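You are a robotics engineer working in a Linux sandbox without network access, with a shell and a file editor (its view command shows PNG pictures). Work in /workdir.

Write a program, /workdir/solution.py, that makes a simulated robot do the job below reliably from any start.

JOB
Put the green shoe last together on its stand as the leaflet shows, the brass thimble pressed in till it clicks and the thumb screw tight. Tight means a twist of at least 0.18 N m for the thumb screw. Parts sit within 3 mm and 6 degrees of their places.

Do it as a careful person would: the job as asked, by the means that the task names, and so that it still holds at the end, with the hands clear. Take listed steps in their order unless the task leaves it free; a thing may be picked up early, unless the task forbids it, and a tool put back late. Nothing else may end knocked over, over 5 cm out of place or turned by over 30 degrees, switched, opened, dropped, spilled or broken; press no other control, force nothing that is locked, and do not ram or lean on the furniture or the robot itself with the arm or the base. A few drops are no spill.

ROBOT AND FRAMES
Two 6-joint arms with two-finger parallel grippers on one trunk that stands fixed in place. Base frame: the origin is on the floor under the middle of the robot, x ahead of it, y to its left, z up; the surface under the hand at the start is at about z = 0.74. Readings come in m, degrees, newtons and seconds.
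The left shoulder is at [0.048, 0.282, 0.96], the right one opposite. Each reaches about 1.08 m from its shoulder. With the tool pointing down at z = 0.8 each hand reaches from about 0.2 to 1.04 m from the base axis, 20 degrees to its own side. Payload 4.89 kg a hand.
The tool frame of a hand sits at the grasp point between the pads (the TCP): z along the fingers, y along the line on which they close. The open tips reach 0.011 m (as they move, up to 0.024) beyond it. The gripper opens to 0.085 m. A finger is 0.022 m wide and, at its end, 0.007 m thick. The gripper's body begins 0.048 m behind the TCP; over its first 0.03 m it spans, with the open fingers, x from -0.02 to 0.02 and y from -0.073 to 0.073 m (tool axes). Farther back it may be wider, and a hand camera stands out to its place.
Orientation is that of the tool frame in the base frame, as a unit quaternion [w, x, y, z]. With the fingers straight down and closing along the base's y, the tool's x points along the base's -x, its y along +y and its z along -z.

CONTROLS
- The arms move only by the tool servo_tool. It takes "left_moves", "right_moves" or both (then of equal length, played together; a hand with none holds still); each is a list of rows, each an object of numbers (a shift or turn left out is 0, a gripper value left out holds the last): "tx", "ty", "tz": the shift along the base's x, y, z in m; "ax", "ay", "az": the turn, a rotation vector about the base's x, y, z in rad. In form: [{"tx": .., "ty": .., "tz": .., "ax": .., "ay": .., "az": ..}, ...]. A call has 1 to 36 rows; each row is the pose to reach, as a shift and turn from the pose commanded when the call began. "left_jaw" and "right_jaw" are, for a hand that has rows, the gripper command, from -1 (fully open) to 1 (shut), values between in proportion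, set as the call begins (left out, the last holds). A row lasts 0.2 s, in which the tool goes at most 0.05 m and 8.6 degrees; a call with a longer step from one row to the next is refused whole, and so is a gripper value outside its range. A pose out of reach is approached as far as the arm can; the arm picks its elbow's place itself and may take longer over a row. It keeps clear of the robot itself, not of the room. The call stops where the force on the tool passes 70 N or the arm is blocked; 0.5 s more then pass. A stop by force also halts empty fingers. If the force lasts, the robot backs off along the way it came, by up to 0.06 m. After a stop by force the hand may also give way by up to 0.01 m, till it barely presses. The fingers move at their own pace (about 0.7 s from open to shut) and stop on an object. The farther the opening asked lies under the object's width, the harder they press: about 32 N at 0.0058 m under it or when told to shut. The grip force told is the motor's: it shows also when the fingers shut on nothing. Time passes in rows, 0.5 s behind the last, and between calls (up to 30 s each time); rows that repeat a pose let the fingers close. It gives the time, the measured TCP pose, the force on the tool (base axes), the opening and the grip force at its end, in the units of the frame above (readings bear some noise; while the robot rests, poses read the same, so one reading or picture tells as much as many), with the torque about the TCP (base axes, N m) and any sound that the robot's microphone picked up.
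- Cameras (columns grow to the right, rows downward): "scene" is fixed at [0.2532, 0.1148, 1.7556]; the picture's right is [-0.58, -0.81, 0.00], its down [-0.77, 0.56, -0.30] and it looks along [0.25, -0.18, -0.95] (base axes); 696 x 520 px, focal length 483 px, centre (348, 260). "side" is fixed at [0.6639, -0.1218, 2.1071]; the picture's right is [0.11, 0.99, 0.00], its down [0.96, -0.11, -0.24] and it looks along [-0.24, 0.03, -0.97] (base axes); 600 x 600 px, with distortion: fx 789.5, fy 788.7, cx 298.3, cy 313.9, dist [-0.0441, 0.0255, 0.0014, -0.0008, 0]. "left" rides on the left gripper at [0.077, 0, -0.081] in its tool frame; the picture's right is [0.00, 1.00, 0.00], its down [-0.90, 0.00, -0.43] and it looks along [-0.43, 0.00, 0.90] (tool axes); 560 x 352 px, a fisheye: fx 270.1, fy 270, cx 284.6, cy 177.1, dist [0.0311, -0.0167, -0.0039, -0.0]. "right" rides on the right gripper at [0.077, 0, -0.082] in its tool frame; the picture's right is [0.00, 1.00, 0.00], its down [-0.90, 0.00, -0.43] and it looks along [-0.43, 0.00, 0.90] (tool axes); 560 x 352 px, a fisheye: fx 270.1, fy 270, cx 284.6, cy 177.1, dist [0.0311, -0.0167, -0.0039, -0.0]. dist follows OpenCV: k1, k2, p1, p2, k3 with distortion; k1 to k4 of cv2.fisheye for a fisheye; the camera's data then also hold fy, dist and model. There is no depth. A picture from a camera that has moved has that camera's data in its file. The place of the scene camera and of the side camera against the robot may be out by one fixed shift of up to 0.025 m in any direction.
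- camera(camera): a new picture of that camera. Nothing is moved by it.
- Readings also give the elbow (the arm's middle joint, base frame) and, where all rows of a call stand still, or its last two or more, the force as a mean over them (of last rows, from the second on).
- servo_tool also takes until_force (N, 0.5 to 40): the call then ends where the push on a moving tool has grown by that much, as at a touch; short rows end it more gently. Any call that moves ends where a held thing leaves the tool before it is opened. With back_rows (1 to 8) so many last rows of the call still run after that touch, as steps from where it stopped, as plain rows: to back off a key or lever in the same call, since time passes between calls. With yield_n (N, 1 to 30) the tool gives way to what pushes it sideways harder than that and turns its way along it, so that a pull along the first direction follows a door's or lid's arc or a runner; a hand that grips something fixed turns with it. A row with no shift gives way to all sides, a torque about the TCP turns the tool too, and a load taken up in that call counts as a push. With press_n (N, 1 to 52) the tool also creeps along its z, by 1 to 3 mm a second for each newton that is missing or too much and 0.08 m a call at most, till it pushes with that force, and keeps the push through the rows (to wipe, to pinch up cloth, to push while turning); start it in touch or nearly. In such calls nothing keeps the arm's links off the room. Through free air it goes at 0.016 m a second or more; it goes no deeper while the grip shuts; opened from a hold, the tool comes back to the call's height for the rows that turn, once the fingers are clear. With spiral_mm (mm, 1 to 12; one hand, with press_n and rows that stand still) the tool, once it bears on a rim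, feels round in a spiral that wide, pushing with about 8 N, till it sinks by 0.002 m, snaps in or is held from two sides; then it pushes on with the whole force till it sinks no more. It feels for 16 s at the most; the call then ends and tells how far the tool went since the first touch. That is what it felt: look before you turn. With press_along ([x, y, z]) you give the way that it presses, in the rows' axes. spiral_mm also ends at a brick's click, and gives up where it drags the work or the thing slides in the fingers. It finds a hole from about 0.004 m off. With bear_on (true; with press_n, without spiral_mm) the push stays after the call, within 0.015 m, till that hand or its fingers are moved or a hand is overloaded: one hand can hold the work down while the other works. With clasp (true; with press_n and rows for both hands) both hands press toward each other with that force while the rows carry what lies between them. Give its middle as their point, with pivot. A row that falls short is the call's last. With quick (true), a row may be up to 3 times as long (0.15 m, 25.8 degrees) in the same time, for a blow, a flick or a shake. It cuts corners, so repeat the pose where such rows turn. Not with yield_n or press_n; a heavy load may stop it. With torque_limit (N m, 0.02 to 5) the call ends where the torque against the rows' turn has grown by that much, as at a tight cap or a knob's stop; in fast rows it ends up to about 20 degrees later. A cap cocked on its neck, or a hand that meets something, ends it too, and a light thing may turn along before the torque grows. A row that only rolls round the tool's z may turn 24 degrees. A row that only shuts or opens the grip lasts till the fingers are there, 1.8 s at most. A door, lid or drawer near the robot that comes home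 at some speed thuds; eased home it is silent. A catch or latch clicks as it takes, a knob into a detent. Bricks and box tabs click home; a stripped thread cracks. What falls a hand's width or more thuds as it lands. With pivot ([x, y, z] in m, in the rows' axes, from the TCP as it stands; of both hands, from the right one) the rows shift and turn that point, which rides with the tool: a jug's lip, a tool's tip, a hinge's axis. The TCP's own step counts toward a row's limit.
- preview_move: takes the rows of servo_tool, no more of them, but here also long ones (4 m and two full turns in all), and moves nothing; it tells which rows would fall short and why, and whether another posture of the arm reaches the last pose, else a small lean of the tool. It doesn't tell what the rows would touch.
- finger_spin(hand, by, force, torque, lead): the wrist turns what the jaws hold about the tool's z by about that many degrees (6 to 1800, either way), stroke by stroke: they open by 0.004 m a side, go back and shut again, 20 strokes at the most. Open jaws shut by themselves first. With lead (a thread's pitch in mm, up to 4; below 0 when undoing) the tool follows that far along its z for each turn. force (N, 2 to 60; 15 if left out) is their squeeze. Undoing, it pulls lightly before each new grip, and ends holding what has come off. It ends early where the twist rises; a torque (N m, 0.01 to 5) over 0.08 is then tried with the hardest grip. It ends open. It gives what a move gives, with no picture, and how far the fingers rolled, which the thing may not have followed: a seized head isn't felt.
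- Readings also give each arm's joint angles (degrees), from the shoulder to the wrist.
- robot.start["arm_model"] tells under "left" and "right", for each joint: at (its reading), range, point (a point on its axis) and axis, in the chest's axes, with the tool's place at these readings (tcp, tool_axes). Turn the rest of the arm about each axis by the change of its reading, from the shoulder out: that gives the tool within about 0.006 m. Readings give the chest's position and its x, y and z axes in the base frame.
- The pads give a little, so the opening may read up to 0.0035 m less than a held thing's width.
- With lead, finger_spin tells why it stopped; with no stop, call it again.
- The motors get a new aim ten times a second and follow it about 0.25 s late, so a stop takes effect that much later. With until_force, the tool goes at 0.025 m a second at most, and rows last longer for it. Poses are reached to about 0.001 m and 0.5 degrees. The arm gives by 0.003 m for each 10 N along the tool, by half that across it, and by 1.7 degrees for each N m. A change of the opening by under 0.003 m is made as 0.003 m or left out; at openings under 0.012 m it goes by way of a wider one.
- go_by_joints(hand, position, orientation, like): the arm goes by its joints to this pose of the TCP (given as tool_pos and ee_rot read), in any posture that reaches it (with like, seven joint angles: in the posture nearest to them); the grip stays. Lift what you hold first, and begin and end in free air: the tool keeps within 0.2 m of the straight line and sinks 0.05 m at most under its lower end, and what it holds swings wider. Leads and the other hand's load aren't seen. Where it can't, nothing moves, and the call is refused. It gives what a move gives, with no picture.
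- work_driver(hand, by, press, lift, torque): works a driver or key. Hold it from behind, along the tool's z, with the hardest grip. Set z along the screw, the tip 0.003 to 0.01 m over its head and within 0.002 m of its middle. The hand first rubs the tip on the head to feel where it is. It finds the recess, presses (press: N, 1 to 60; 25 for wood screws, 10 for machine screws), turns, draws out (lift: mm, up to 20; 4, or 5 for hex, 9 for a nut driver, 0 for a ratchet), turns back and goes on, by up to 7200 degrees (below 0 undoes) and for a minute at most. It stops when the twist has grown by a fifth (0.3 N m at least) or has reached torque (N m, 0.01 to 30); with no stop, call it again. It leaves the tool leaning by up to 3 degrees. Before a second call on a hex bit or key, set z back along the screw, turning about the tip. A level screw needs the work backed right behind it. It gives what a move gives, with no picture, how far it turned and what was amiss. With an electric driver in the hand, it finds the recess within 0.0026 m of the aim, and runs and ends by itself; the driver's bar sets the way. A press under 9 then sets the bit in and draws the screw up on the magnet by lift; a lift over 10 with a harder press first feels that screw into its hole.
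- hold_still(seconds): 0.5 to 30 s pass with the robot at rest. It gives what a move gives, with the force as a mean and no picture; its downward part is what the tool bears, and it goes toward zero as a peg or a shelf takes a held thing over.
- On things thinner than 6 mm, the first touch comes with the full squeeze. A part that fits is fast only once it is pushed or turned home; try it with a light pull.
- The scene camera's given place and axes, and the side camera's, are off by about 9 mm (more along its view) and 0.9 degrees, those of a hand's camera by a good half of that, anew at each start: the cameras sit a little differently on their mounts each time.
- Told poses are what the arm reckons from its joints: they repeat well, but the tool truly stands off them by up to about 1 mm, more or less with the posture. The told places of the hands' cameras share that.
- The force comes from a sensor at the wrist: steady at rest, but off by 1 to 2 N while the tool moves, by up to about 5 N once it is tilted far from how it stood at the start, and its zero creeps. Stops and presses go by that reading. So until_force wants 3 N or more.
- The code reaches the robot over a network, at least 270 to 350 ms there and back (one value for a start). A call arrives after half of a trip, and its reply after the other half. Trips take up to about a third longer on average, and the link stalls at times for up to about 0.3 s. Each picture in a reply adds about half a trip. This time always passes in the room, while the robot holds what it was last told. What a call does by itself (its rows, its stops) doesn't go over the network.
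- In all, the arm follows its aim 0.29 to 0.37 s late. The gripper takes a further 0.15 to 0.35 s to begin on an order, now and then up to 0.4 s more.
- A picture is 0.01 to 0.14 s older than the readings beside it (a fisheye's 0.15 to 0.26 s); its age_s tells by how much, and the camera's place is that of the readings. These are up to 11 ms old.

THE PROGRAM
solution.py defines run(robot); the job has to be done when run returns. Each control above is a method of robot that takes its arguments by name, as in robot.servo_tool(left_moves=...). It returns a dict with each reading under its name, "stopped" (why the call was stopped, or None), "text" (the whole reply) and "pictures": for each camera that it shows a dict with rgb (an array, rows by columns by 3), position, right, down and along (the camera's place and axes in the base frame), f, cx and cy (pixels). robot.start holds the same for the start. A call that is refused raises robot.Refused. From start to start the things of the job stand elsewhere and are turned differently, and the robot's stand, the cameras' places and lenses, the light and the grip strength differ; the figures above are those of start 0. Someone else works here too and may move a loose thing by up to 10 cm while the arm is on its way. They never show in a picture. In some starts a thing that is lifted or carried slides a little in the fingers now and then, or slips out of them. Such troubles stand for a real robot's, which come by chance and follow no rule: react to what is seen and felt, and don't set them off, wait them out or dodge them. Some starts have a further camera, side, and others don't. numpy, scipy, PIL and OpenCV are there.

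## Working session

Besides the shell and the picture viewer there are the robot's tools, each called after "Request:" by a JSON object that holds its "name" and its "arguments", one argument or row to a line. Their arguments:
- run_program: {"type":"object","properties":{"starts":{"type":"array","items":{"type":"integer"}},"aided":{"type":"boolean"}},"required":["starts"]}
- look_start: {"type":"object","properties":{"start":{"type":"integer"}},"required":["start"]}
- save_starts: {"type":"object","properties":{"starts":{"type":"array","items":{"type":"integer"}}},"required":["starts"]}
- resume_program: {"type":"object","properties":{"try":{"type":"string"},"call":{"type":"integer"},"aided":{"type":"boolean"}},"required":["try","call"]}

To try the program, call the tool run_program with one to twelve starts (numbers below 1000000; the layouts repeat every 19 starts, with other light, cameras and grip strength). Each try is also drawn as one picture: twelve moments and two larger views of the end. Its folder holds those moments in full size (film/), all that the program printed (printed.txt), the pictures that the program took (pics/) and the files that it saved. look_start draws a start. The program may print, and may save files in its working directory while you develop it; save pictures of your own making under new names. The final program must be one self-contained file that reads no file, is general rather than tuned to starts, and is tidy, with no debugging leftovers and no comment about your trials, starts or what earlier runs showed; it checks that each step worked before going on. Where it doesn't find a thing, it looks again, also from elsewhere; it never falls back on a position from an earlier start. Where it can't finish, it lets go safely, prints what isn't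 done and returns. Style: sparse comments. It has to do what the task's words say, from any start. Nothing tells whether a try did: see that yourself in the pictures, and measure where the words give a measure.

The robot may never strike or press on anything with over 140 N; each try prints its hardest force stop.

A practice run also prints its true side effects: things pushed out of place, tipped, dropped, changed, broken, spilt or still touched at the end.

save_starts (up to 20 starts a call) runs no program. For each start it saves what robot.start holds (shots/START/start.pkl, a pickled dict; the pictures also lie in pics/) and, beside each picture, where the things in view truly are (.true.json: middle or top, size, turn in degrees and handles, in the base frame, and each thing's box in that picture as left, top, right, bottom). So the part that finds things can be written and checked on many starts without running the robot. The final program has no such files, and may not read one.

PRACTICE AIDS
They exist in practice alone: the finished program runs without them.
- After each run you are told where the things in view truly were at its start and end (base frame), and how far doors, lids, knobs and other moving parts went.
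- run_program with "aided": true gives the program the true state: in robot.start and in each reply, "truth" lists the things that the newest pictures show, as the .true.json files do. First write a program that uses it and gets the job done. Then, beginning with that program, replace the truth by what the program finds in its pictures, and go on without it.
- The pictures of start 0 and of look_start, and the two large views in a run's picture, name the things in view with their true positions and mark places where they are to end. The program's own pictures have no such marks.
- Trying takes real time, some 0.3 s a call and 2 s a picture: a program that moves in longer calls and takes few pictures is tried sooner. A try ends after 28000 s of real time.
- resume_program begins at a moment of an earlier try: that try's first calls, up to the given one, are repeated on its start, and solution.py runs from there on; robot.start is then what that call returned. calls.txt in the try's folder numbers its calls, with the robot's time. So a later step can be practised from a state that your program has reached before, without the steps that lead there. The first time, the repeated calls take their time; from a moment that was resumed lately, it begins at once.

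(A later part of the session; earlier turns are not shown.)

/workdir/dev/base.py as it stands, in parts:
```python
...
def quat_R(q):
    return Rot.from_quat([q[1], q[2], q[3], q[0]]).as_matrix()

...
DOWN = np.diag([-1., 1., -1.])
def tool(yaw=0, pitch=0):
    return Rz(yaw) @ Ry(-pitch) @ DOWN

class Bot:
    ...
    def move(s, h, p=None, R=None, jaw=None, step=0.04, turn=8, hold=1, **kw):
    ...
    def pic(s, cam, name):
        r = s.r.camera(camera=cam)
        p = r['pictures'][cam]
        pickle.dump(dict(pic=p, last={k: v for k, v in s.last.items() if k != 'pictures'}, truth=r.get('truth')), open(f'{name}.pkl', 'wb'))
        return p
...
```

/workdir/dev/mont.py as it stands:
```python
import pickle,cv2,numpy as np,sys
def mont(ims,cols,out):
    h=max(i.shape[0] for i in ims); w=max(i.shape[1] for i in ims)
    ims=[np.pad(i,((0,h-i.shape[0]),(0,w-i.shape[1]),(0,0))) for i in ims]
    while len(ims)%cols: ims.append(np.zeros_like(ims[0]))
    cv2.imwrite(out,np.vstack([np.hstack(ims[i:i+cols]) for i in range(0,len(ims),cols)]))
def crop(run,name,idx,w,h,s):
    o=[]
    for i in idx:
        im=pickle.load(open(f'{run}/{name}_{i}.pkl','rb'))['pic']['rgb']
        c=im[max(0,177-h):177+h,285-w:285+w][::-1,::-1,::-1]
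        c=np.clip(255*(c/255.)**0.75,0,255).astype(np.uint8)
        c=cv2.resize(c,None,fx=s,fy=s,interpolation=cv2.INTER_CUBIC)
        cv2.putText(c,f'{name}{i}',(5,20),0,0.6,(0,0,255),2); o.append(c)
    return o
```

View /workdir/view/a.png

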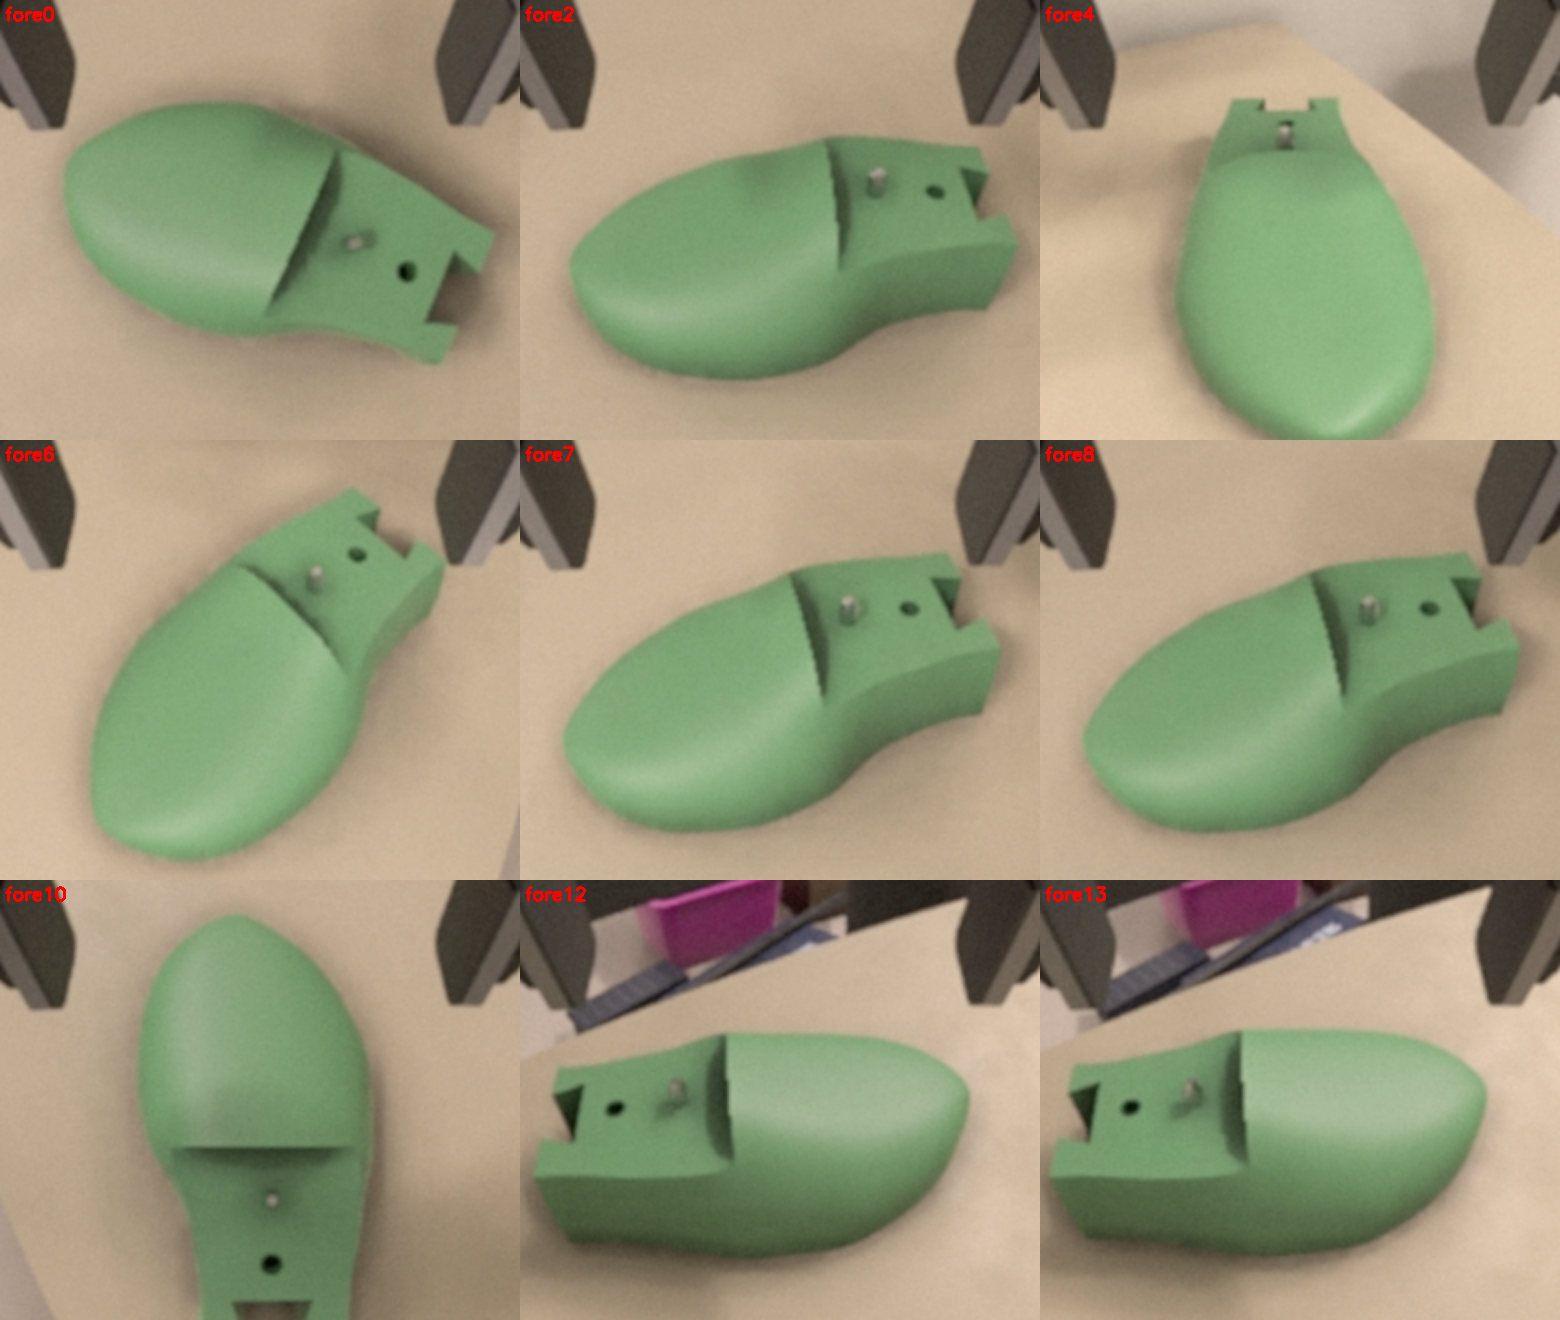

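View /workdir/view/b.png

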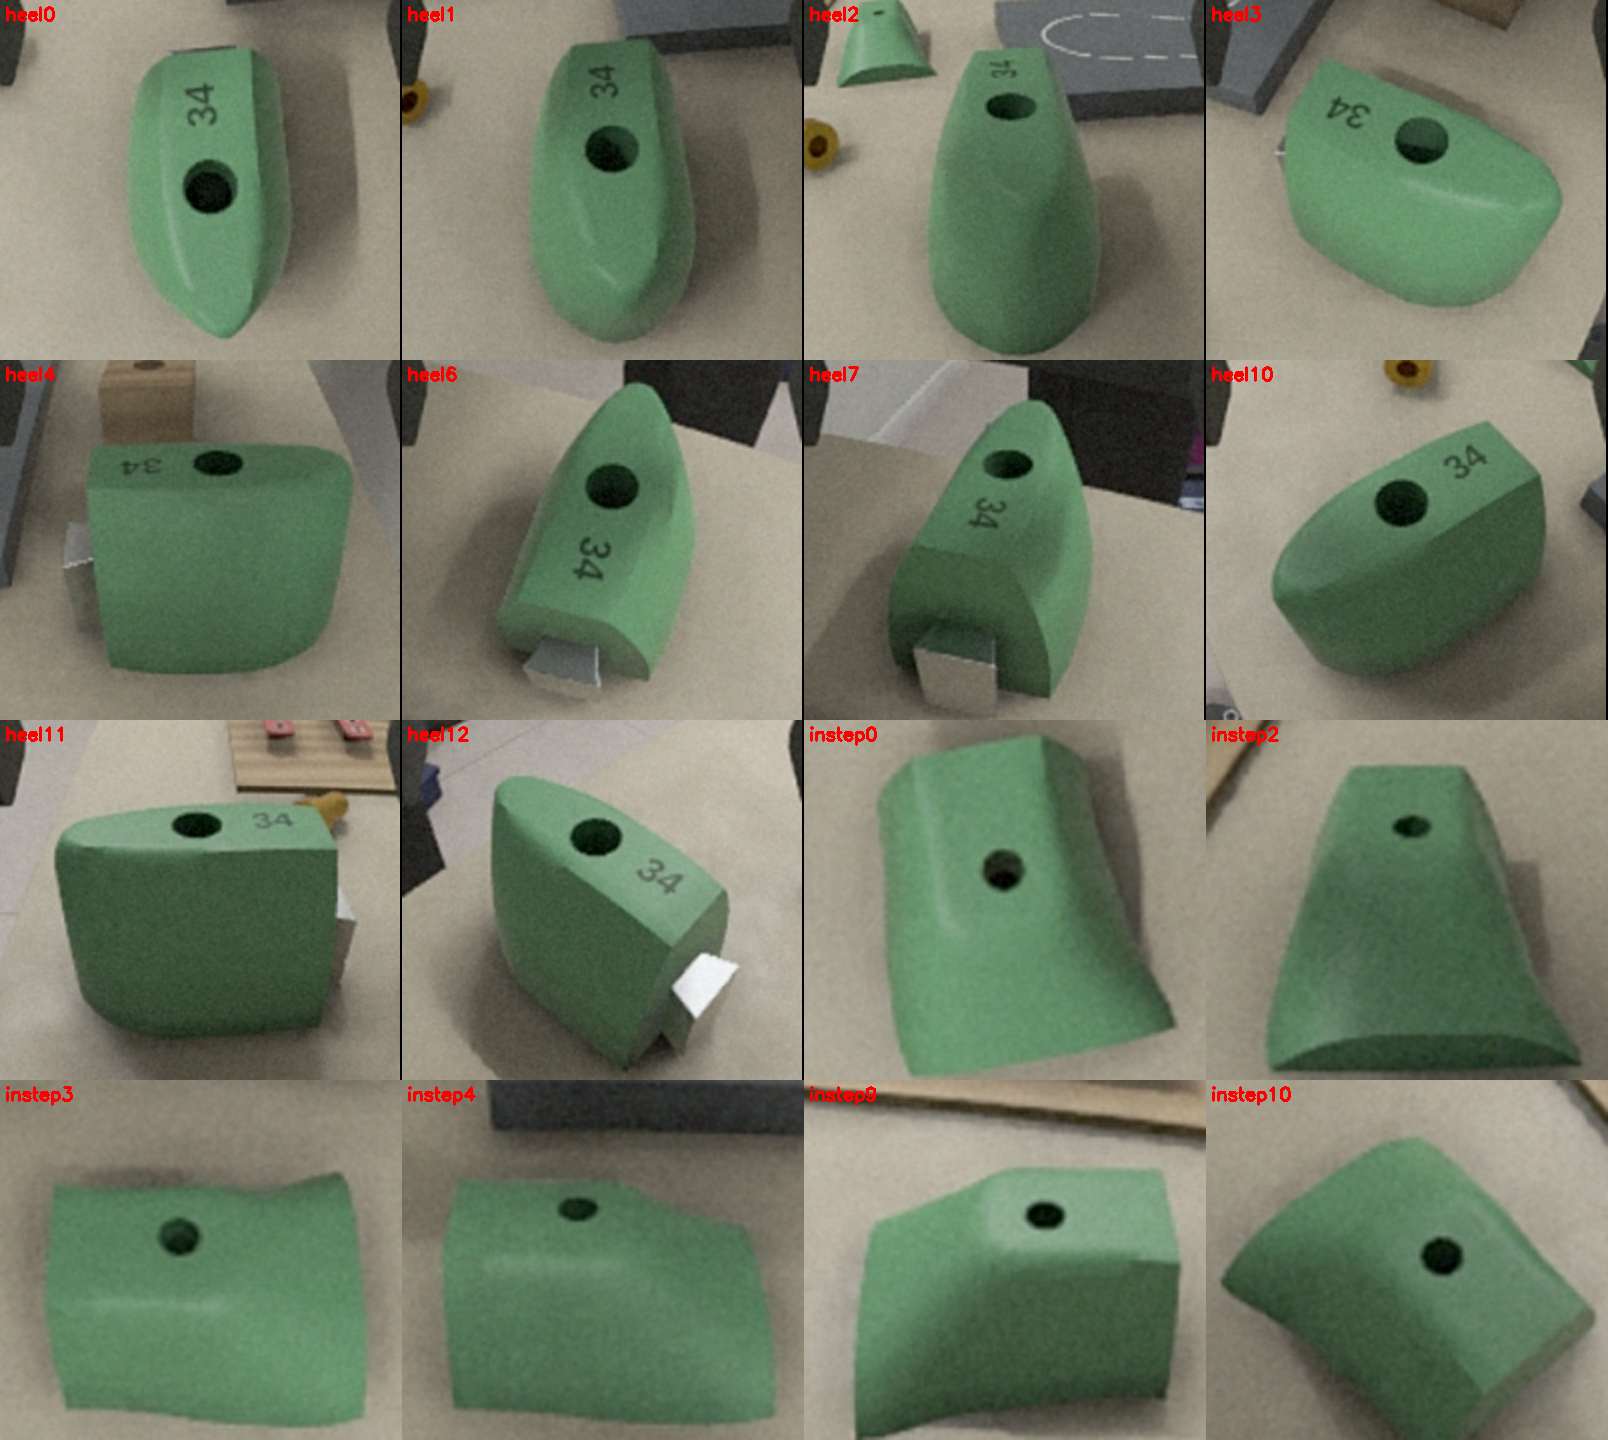

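```bash
cd /workdir; python3 -c "
import sys; sys.path.insert(0,'dev')
from mont import *
from base import *
r='runs/004_start12'
for i in range(15):
    d=pickle.load(open(f'{r}/fore_{i}.pkl','rb')); l=d['last']
    R=quat_R(l['right_ee_rot']); print(i,l['right_tool_pos'],Rot.from_matrix(R@DOWN.T).as_euler('ZYX',degrees=True).round(1),l['right_joint angles'],d['pic']['age_s'])
    if i in (8,13): print(l['text'])
mont(crop(r,'screw',range(5),50,45,4)+crop(r,'thimble',range(6),50,45,4)+crop(r,'block',[0],100,90,2),4,'view/a.png')
mont(crop(r,'stand',[0,1,3],200,150,1.5)+crop(r,'pins',[0,2,3],200,150,1.5)+crop(r,'block',[1,2,3],133,100,2.25),3,'view/b.png')
"
```

```text
0 [0.4058, -0.4287, 0.8291] [-0.1 20.  -0. ] [-19.4, 7.1, 0.0, 131.2, 119.2, 96.5, -18.1] 0.163
1 [0.3821, -0.4292, 0.8343] [-0.   0.1 -0.1] [-26.1, -7.0, 0.0, 148.2, 141.1, 90.2, -26.1] 0.184
2 [0.3685, -0.4181, 0.8316] [-26.3 -15.   -2.3] [-22.5, -9.5, 0.0, 159.5, 164.9, 93.3, 3.6] 0.182
3 [0.3765, -0.4322, 0.8342] [-114.8    0.    -0.3] [-27.2, -8.0, 0.0, 148.9, 140.6, 90.0, 87.5] 0.163
4 [0.3898, -0.4041, 0.8301] [-115.1  -25.3    0.4] [-3.7, 5.0, 0.0, 139.2, 134.8, 113.5, 113.3] 0.191
5 [0.374, -0.4314, 0.8345] [-149.7    0.6   -0.3] [-27.8, -8.9, 0.0, 149.6, 140.7, 89.4, 121.8] 0.17
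6 [0.3793, -0.4319, 0.8335] [-65.3  -0.1   0.1] [-26.9, -7.5, 0.0, 148.8, 141.4, 90.0, 38.4] 0.181
7 [0.366, -0.431, 0.8323] [-35.8 -11.7   3.9] [-30.5, -13.2, 0.0, 159.4, 158.2, 87.1, 5.1] 0.179
8 [0.366, -0.431, 0.8324] [-35.8 -11.7   3.9] [-30.5, -13.2, 0.0, 159.4, 158.1, 87.1, 5.2] 0.175
clock: 28.0
left_tool_pos: [0.4501, 0.3492, 1.0498]
left_ee_rot: [0.0, 0.0, 1.0, 0.0]
left_ft_force: [0.2, 0.1, -0.1]
left_moment: [-0.02, 0.03, 0.0]
left_finger_gap: 0.0851
left_gripper_force: 0.0
left_joint angles: [-9.5, -15.2, 0.0, 116.7, 101.5, 90.0, -9.5]
left_elbow: [-0.0479, 0.3951, 1.3699]
right_tool_pos: [0.366, -0.431, 0.8324]
right_ee_rot: [0.107, 0.302, 0.947, 0.001]
right_ft_force: [-0.2, 0.3, 0.4]
right_moment: [-0.01, -0.03, -0.01]
right_finger_gap: 0.0851
right_gripper_force: 0.0
right_joint angles: [-30.5, -13.2, 0.0, 159.4, 158.1, 87.1, 5.2]
right_elbow: [-0.02, -0.3651, 1.3739]
right hand out of reach, approached as far as the arm can: row 1 (row 1: the arm would meet the robot's body; short by 0.002 m and 8.0 degrees)
right joints allow a turn about the tool's z of: [170.0, -180.0]
chest position: [-0.0, -0.0, 0.96]
chest axes: [[1.0, 0.0, 0.0], [0.0, 1.0, 0.0], [0.0, 0.0, 1.0]]
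9 [0.3799, -0.4257, 0.8342] [65.3  0.   0. ] [-25.8, -7.5, 0.0, 148.6, 141.1, 90.0, -91.0] 0.161
10 [0.3906, -0.4026, 0.8285] [65.  19.8 -0.4] [-6.7, 2.9, 0.0, 141.2, 137.9, 108.9, -70.7] 0.178
11 [0.3753, -0.4263, 0.8346] [1.199e+02 2.000e-01 1.000e-01] [-26.0, -8.4, 0.0, 149.2, 140.9, 90.3, -145.9] 0.171
12 [0.3939, -0.4345, 0.8325] [149.  -16.6   1.5] [-26.1, 2.5, 0.0, 135.6, 121.3, 90.1, -175.3] 0.186
13 [0.3921, -0.432, 0.8326] [149.4 -14.5   1.4] [-25.7, 1.1, 0.0, 137.3, 123.9, 90.2, -175.3] 0.169
clock: 41.6
left_tool_pos: [0.4499, 0.3493, 1.0498]
left_ee_rot: [0.0, 0.0, 1.0, 0.0]
left_ft_force: [0.2, 0.2, 0.2]
left_moment: [-0.03, 0.05, 0.02]
left_finger_gap: 0.0851
left_gripper_force: 0.0
left_joint angles: [-9.5, -15.2, 0.0, 116.7, 101.5, 90.0, -9.5]
left_elbow: [-0.048, 0.3951, 1.3699]
right_tool_pos: [0.3921, -0.432, 0.8326]
right_ee_rot: [-0.022, 0.957, -0.26, -0.125]
right_ft_force: [0.5, 0.0, 0.0]
right_moment: [-0.01, 0.07, 0.02]
right_finger_gap: 0.0851
right_gripper_force: 0.0
right_joint angles: [-25.7, 1.1, 0.0, 137.3, 123.9, 90.2, -175.3]
right_elbow: [0.0701, -0.417, 1.385]
right hand out of reach, approached as far as the arm can: row 1 (row 1: joint 6 at its end (1 is at the shoulder); short by 0.004 m and 3.0 degrees)
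right joints allow a turn about the tool's z of: [350.0, 0.0]
chest position: [-0.0002, 0.0001, 0.96]
chest axes: [[1.0, 0.0, 0.0002], [0.0, 1.0, -0.0001], [-0.0002, 0.0001, 1.0]]
14 [0.3787, -0.4247, 0.8343] [80.2  0.2 -0. ] [-25.5, -7.7, 0.0, 148.8, 141.2, 90.2, -105.7] 0.192
```

View /workdir/view/a.png

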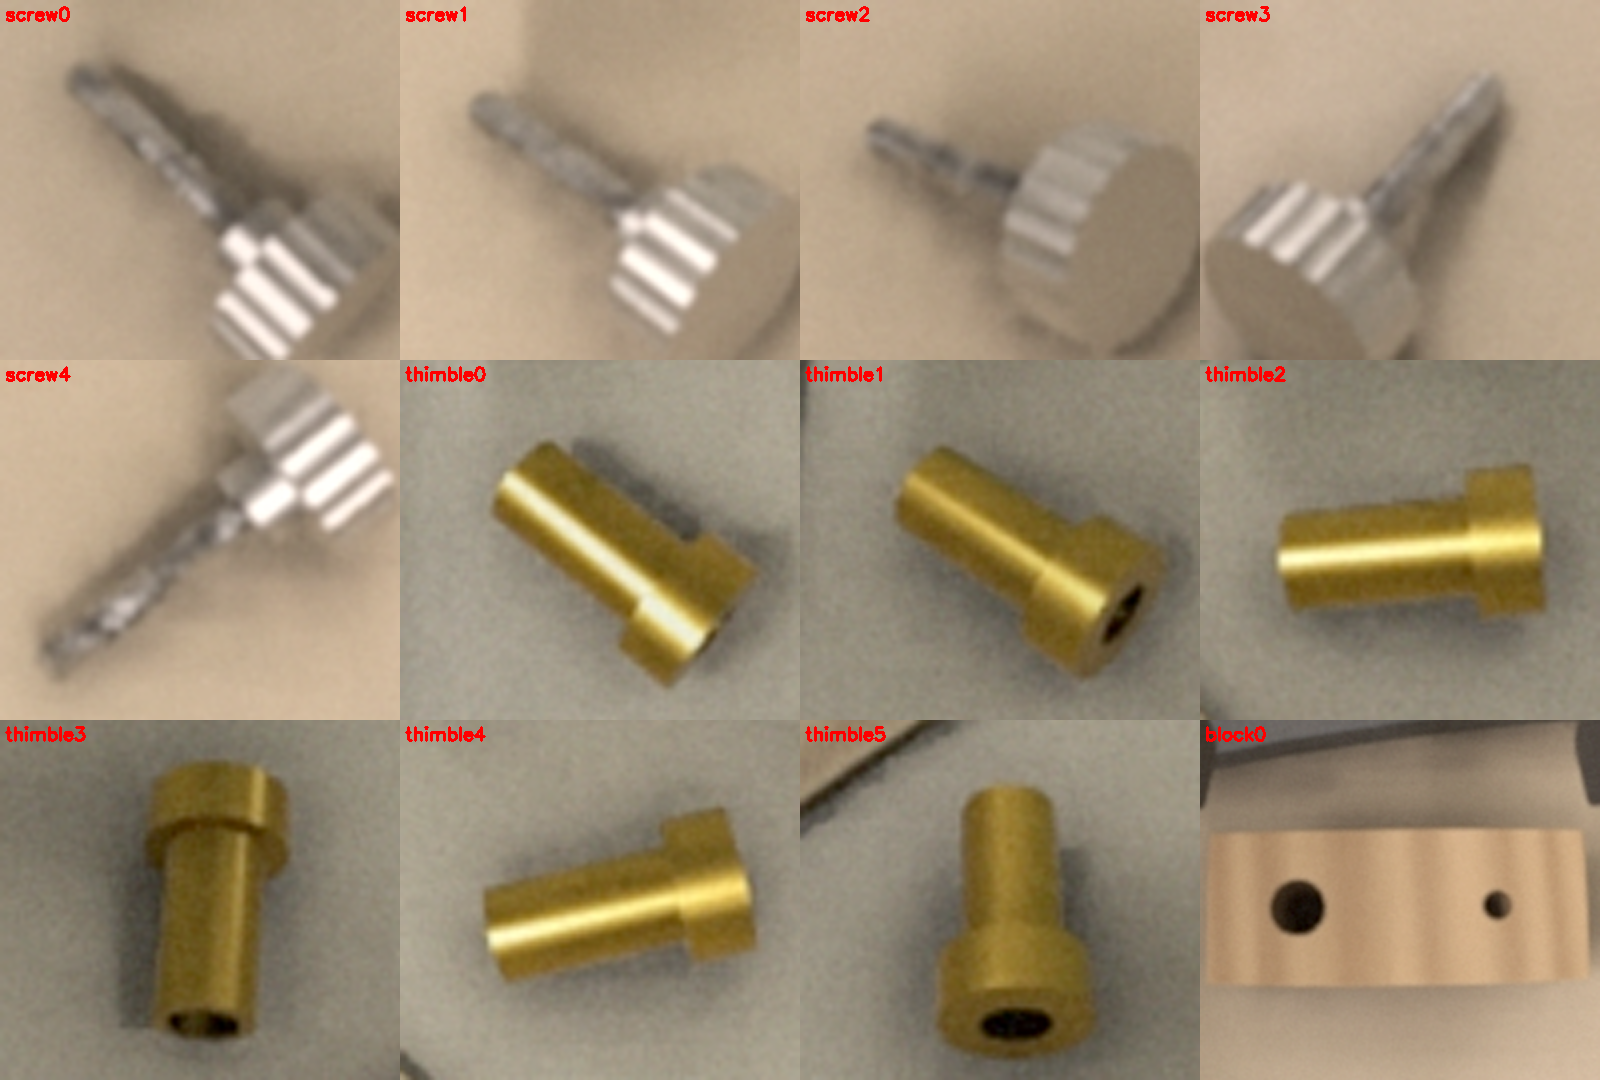

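View /workdir/view/b.png

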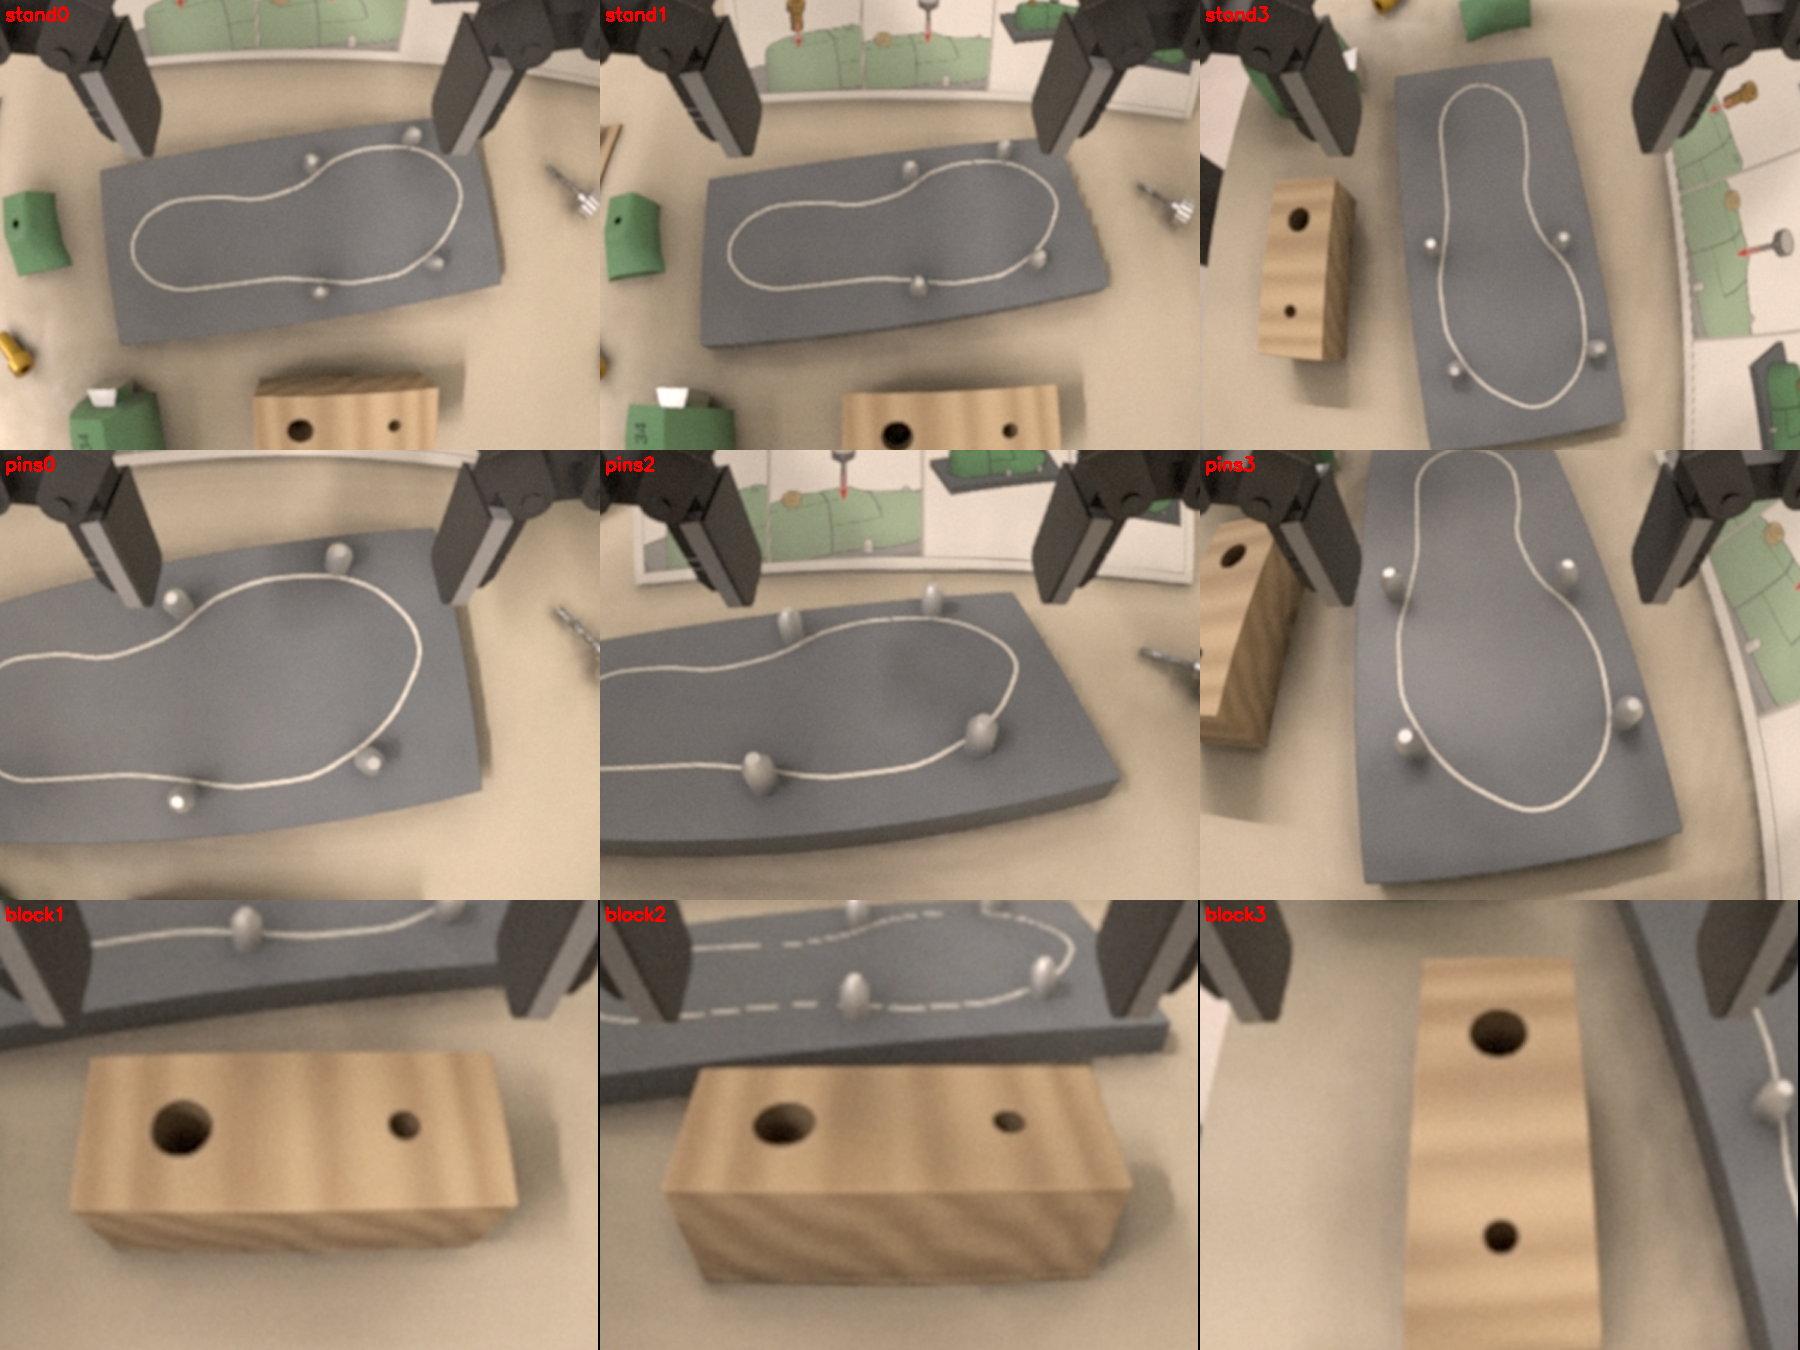

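```bash
cd /workdir; cat > dev/vis0.py <<'EOF'
import numpy as np, cv2, pickle, glob
from scipy.spatial.transform import Rotation as Rot
from scipy.ndimage import map_coordinates, gaussian_filter, gaussian_filter1d
def T_of(R=np.eye(3), p=(0,0,0)):
    T=np.eye(4); T[:3,:3]=R; T[:3,3]=p; return T
def exp6(x): return T_of(Rot.from_rotvec(x[3:]).as_matrix(), x[:3])
def flat(x,y,z,yaw): return T_of(Rot.from_euler('z',yaw,degrees=True).as_matrix(),(x,y,z))
def ap(T,P): return np.asarray(P)@T[:3,:3].T+T[:3,3]
inv=np.linalg.inv
class View:
    def __init__(s,p):
        s.rgb=p['rgb']; s.f=np.array([p['f'],p['fy']]); s.c=np.array([p['cx'],p['cy']]); s.k=np.array(p['dist'])
        u,_,vt=np.linalg.svd(np.c_[p['right'],p['down'],p['along']])
        s.told=T_of(u@vt,p['position']); s.T=s.told
        s.gray=s.rgb.astype(np.float32).mean(2)
    def pix(s,Pc):
        r=np.hypot(Pc[...,0],Pc[...,1])+1e-12; t=np.arctan2(r,Pc[...,2]); t2=t*t; k=s.k
        td=t*(1+t2*(k[0]+t2*(k[1]+t2*(k[2]+t2*k[3]))))
        return Pc[...,:2]*(td/r)[...,None]*s.f+s.c
    def proj(s,P): return s.pix(ap(inv(s.T),P))
    def ray(s,uv):
        q=(np.asarray(uv,float)-s.c)/s.f; td=np.linalg.norm(q,axis=-1)+1e-12; t=td.copy(); k=s.k
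        for _ in range(10):
            t2=t*t; t=td/(1+t2*(k[0]+t2*(k[1]+t2*(k[2]+t2*k[3]))))
        d=np.concatenate([q*(np.sin(t)/td)[...,None],np.cos(t)[...,None]],-1)
        return d@s.T[:3,:3].T
    def hit(s,uv,z):
        d=s.ray(uv); o=s.T[:3,3]; return o+d*((z-o[2])/d[...,2])[...,None]
    def ortho(s,T,xs,ys,z=0):
        X,Y=np.meshgrid(xs,ys); P=ap(T,np.stack([X,Y,0*X+z],-1)); uv=s.proj(P).astype(np.float32)
        return cv2.remap(s.rgb,uv[...,0],uv[...,1],cv2.INTER_CUBIC)
def load(f): 
    d=pickle.load(open(f,'rb')); v=View(d['pic']); v.d=d; v.name=f; return v
EOF
python3 -c "
import sys; sys.path.insert(0,'dev')
from vis0 import *
from mont import mont
r='runs/004_start12'
S=flat(0.502,-0.113,0.758,-172)
xs=np.arange(0.07,-0.07,-0.0005); ys=np.arange(-0.14,0.14,0.0005)
mont([load(f'{r}/stand_{i}.pkl').ortho(S,xs,ys)[...,::-1] for i in (0,1,2,3,4,6)],6,'view/a.png')
"
```

```text
(no output)
```

View /workdir/view/a.png

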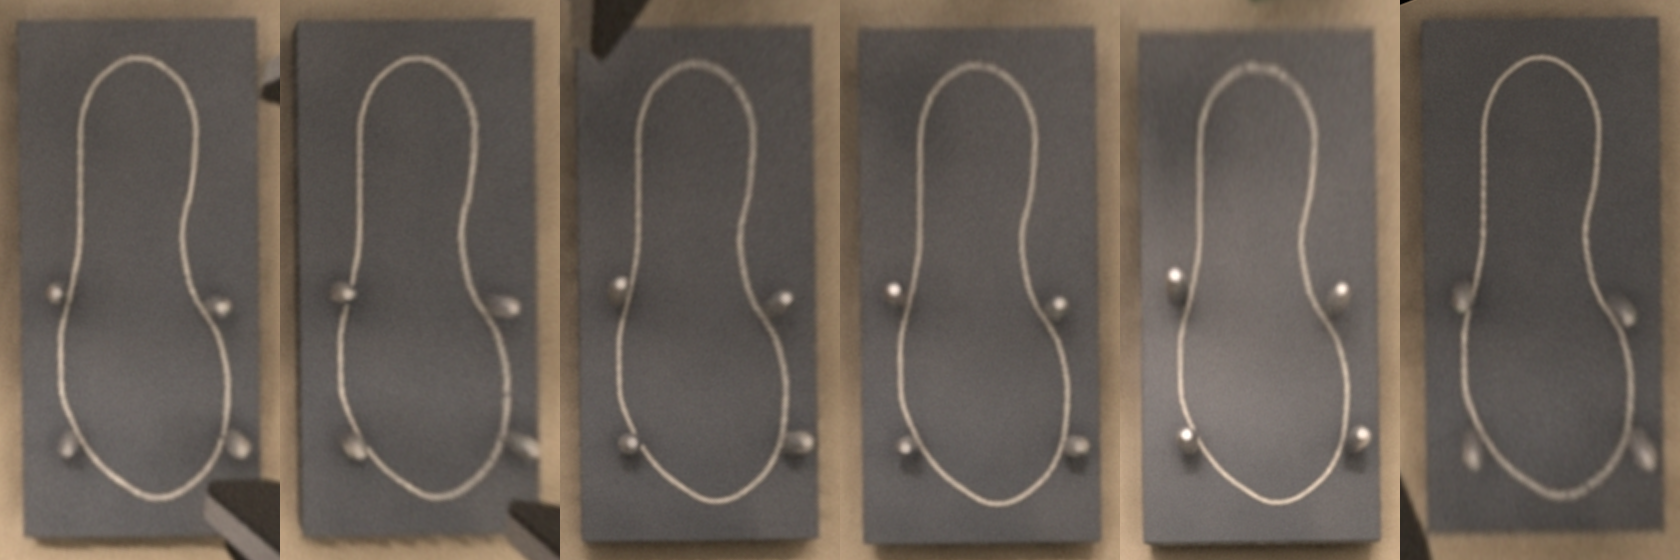

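```bash
cd /workdir; cat > dev/cal0.py <<'EOF'
import sys; sys.path.insert(0,'dev')
from vis0 import *
from scipy.interpolate import CubicSpline
from scipy.optimize import least_squares
r='runs/004_start12'
S=flat(0.502,-0.113,0.758,-172)
V=[load(f'{r}/stand_{i}.pkl') for i in range(9)]+[load(f'{r}/pins_{i}.pkl') for i in range(8)]
xs=np.arange(-0.07,0.07,0.0005); ys=np.arange(-0.14,0.14,0.0005)
o=V[0].ortho(S,xs,ys).mean(2)
m=(gaussian_filter(o,1)-gaussian_filter(o,5)>5).astype(np.uint8)
n,l=cv2.connectedComponents(1-m,connectivity=4); inside=(l==l[280,140]).astype(np.uint8)
inside=cv2.morphologyEx(inside,cv2.MORPH_CLOSE,np.ones((9,9)))
inside=cv2.dilate(inside,cv2.getStructuringElement(2,(7,7)))
c=max(cv2.findContours(inside,0,1)[0],key=len)[:,0].astype(float)
c=gaussian_filter1d(c,5,axis=0,mode='wrap'); c=np.c_[xs[0]+c[:,0]*0.0005,ys[0]+c[:,1]*0.0005]
s=np.r_[0,np.cumsum(np.linalg.norm(np.diff(np.r_[c,c[:1]],axis=0),axis=1))]
N=56
C=np.c_[[np.interp(np.arange(N)*s[-1]/N,s[:-1],c[:,k]) for k in (0,1)]].T
def curve(C,t):
    sp=CubicSpline(np.arange(N+1),np.r_[C,C[:1]],bc_type='periodic'); p=sp(t); d=sp(t,1); d/=np.linalg.norm(d,axis=1)[:,None]
    return p,np.c_[d[:,1],-d[:,0]]
tt=np.arange(0,N,0.25)
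X=np.zeros(6); dz=0
def ridge(v,P,Nn,w):
    uv=v.proj(P); n=v.proj(P+np.c_[-Nn[:,1],Nn[:,0],0*Nn[:,0]]*1e-3)-uv; n=np.c_[n[:,1],-n[:,0]]; n/=np.linalg.norm(n,axis=1)[:,None]
    ts=np.arange(-w-4,w+4.01,0.25); q=uv[:,None]+n[:,None]*ts[None,:,None]
    pr=map_coordinates(v.gray,[q[...,1],q[...,0]],order=1)
    R=-gaussian_filter1d(pr,5,axis=1,order=2)[:,16:-16]; i=R[:,1:-1].argmax(1)+1; a=np.arange(len(i))
    d=(R[a,i-1]-R[a,i+1])/(2*(R[a,i-1]-2*R[a,i]+R[a,i+1])-1e-9)
    off=ts[16:-16][i]+0.25*np.clip(d,-1,1)
    ok=(R[a,i]>0.35*np.percentile(R[a,i],70))&(uv[:,0]>8)&(uv[:,0]<550)&(uv[:,1]>5)&(uv[:,1]<215)
    return uv+n*off[:,None],n,ok
for it,w in enumerate([8,6,4,3,2,2,2]):
    p,nn=curve(C,tt); obs=[]
    for v in V:
        v.T=v.told@exp6(X)
        obs.append(ridge(v,ap(S,np.c_[p,0*tt+dz]),nn@S[:2,:2].T,w))
    _,N0=curve(C,np.arange(N))
    def res(x):
        p,_=curve(C+N0*x[7:,None],tt); P=ap(S,np.c_[p,0*tt+x[6]]); out=[]
        for v,(q,n,ok) in zip(V,obs):
            v.T=v.told@exp6(x[:6]); out.append(((v.proj(P)-q)*n).sum(1)[ok])
        res.parts=out
        return np.concatenate(out+[x[7:]*10])
    f=least_squares(res,np.r_[X,dz,np.zeros(N)],loss='cauchy',f_scale=0.4 if it>1 else 1.5,x_scale=1e-3,max_nfev=15)
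    X=f.x[:6]; dz=f.x[6]; C=C+N0*f.x[7:,None]; res(np.r_[X,dz,np.zeros(N)])
    print(it,(X[:3]*1e3).round(2),np.degrees(X[3:]).round(2),round(dz*1e3,2),np.median(np.abs(f.fun)).round(3))
print([np.median(np.abs(o)).round(2) for o in res.parts])
for v in V: v.T=v.told@exp6(X)
from mont import mont
xs=np.arange(-0.07,0.07,0.0002); ys=np.arange(-0.14,0.14,0.0002)
O=np.median([v.ortho(S,xs,ys,dz) for v in V[:9]],axis=0).astype(np.uint8)
g=O.astype(float)[...,0]
def edge(pr,t): 
    d=np.abs(gaussian_filter1d(pr,3,order=1)); return t[d.argmax()]
for y in (-0.1,-0.06,0.05,0.11):
    row=g[np.abs(ys-y)<0.004].mean(0); print('y',y,edge(row[:100],xs[:100]).round(4),edge(row[-100:],xs[-100:]).round(4))
for x in (-0.04,0.04):
    col=g[:,np.abs(xs-x)<0.004].mean(1); print('x',x,edge(col[:100],ys[:100]).round(4),edge(col[-80:],ys[-80:]).round(4))
pickle.dump(dict(X=X,dz=dz,C=C,S=S),open('dev/cal0.pkl','wb'))
cv2.imwrite('view/a.png',np.rot90(O)[...,::-1])
EOF
time python3 dev/cal0.py
```

```text
0 [-0.03  1.22 -0.74] [-0.19 -0.3   0.7 ] 1.31 0.12
1 [-0.05  1.17 -0.7 ] [-0.2  -0.3   0.71] 1.28 0.115
2 [-0.02  1.22 -0.96] [-0.21 -0.31  0.7 ] 1.43 0.103
3 [-0.02  1.22 -0.96] [-0.21 -0.31  0.7 ] 1.43 0.103
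4 [-0.02  1.22 -0.96] [-0.21 -0.31  0.7 ] 1.43 0.103
5 [-0.02  1.22 -0.96] [-0.21 -0.31  0.7 ] 1.43 0.103
6 [-0.02  1.22 -0.96] [-0.21 -0.31  0.7 ] 1.43 0.103
[np.float64(0.6), np.float64(0.06), np.float64(0.1), np.float64(0.14), np.float64(0.05), np.float64(0.06), np.float64(0.19), np.float64(0.15), np.float64(0.1), np.float64(0.1), np.float64(0.12), np.float64(0.12), np.float64(0.07), np.float64(0.11), np.float64(0.06), np.float64(0.08), np.float64(0.11)]
y -0.1 -0.0602 0.0596
y -0.06 -0.0602 0.0598
y 0.05 -0.06 0.059
y 0.11 -0.0602 0.0592
x -0.04 -0.129 0.1392
x 0.04 -0.1294 0.1344
real	0m3.558s
user	0m5.395s
sys	0m0.276s
```

View /workdir/view/a.png

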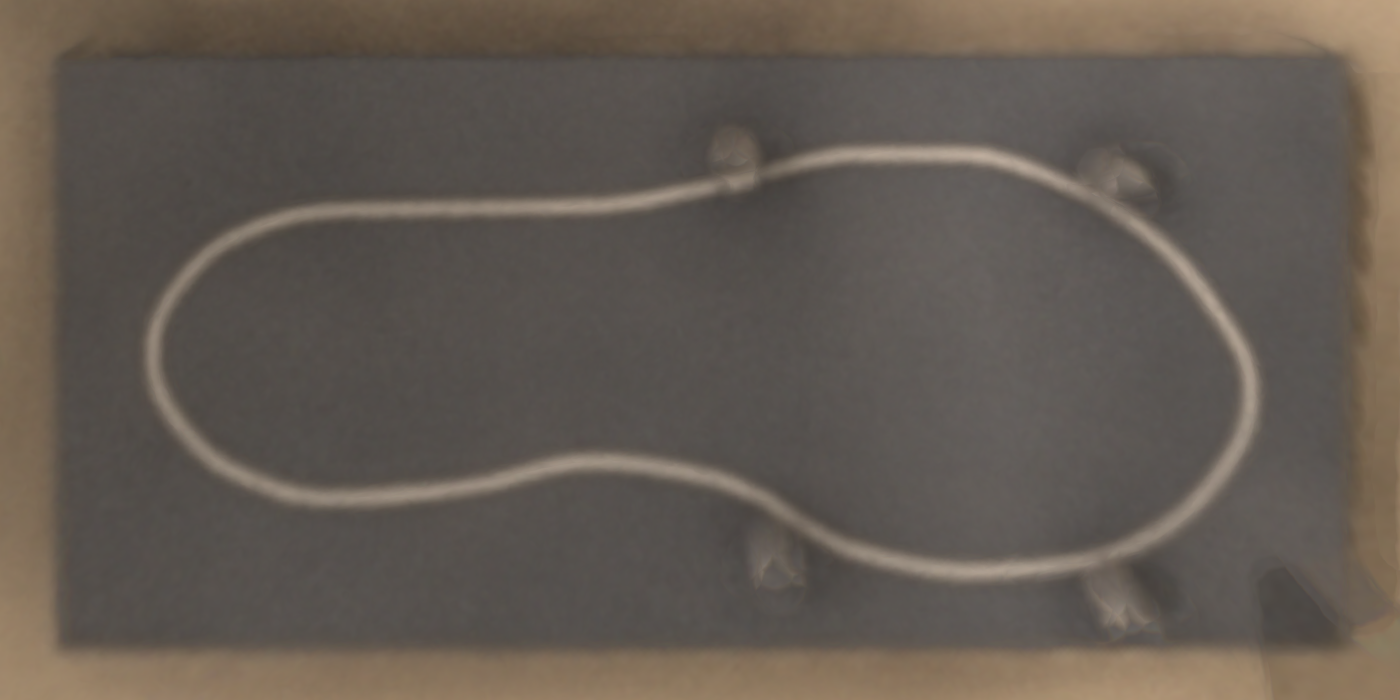

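```bash
cd /workdir; cat > dev/e3.py <<'EOF'

def look(b, h, target, dist, yaw, pitch):
    R = tool(yaw, pitch)
    along = R @ np.array([-0.43, 0, 0.903])
    c = np.array(target) - dist * along
    return b.move(h, c - R @ [0.077, 0, -0.081], R, hold=3)

def run(robot):
    b = Bot(robot)
    T = {t['name']: t for t in robot.start['truth']}
    b.move('left', [0.4, 0.55, 1.05], tool())
    h = 'right'
    b.move(h, [0.5, -0.3, 1.03], tool())
    r = robot.preview_move(right_moves=[dict(tx=-0.2, ty=-0.1, tz=-0.2, ay=-0.7)]); print(r)
    r = robot.preview_move(right_moves=[dict(tx=0.05, tz=-0.1), dict(tx=0.05, tz=-0.1, az=2.0), dict(tx=0.05, tz=-0.1, az=3.6)]); print(r)
    r = robot.preview_move(right_moves=[dict(tx=0.05, tz=-0.1)]); print(r)
    def series(h, name, tgt, dist, views):
        for i, (yaw, pitch) in enumerate(views):
            look(b, h, tgt, dist + max(0, pitch) * 0.0008, yaw, pitch)
            b.pic(h, f'{name}_{i}')
    series(h, 'stand', [0.566, -0.155, 0.76], 0.24, [(0, -20), (0, 10), (60, 0), (90, -10), (90, 15), (150, 0), (70,0), (0,0), (-60, 0), (-90, 10), (-140, 0), (-70,0), (0,0)])
    ring = [(0, -20), (0, 0), (0, 15), (-45, 25), (-47, 0), (-90, 35), (-137, 38), (-137, 0), (-170, 35), (-90, -20), (0, -10), (43, 0), (43, 35), (88, 38), (133, 38), (133, 0), (133, -20), (60,-10), (0,0)]
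    series(h, 'fore', T['last forepart']['centre'], 0.17, ring)
    b.move(h, [0.45, -0.2, 0.95], tool())
    b.move(h, [0.4, 0.05, 0.92], tool())
    ring = [(0, -20), (32, 0), (32, 38), (-13, 30), (-58, 38), (-58, 0), (-103, 35), (-125, 10), (-58, -20), (32,-20), (77, 38), (122, 38), (122, 0), (167, 30), (195, 25), (195, 0), (122,-20), (60,0), (0,0)]
    series(h, 'heel', T['last heel']['centre'], 0.17, ring)
    ring = [(0, -20), (6, 0), (6, 38), (-39, 35), (-84, 38), (-84, 0), (-129, 25), (-84, -20), (6,-10), (51, 38), (96, 38), (96, 0), (141, 30), (186, 30), (186, 0), (96,-20), (0,0)]
    series(h, 'instep', T['instep block']['centre'], 0.15, ring)
    ring = [(0, -20), (0, 0), (-53, 0), (-100, 0), (0,-10), (37, 10), (80, 0), (127, 0), (170,0), (80,-20), (0,0)]
    series(h, 'thimble', T['last thimble']['centre'], 0.14, ring)
    series(h, 'screw', T['thumb screw']['centre'], 0.14, ring)
EOF
cat dev/base.py dev/e3.py > solution.py
```

```text
(no output)
```

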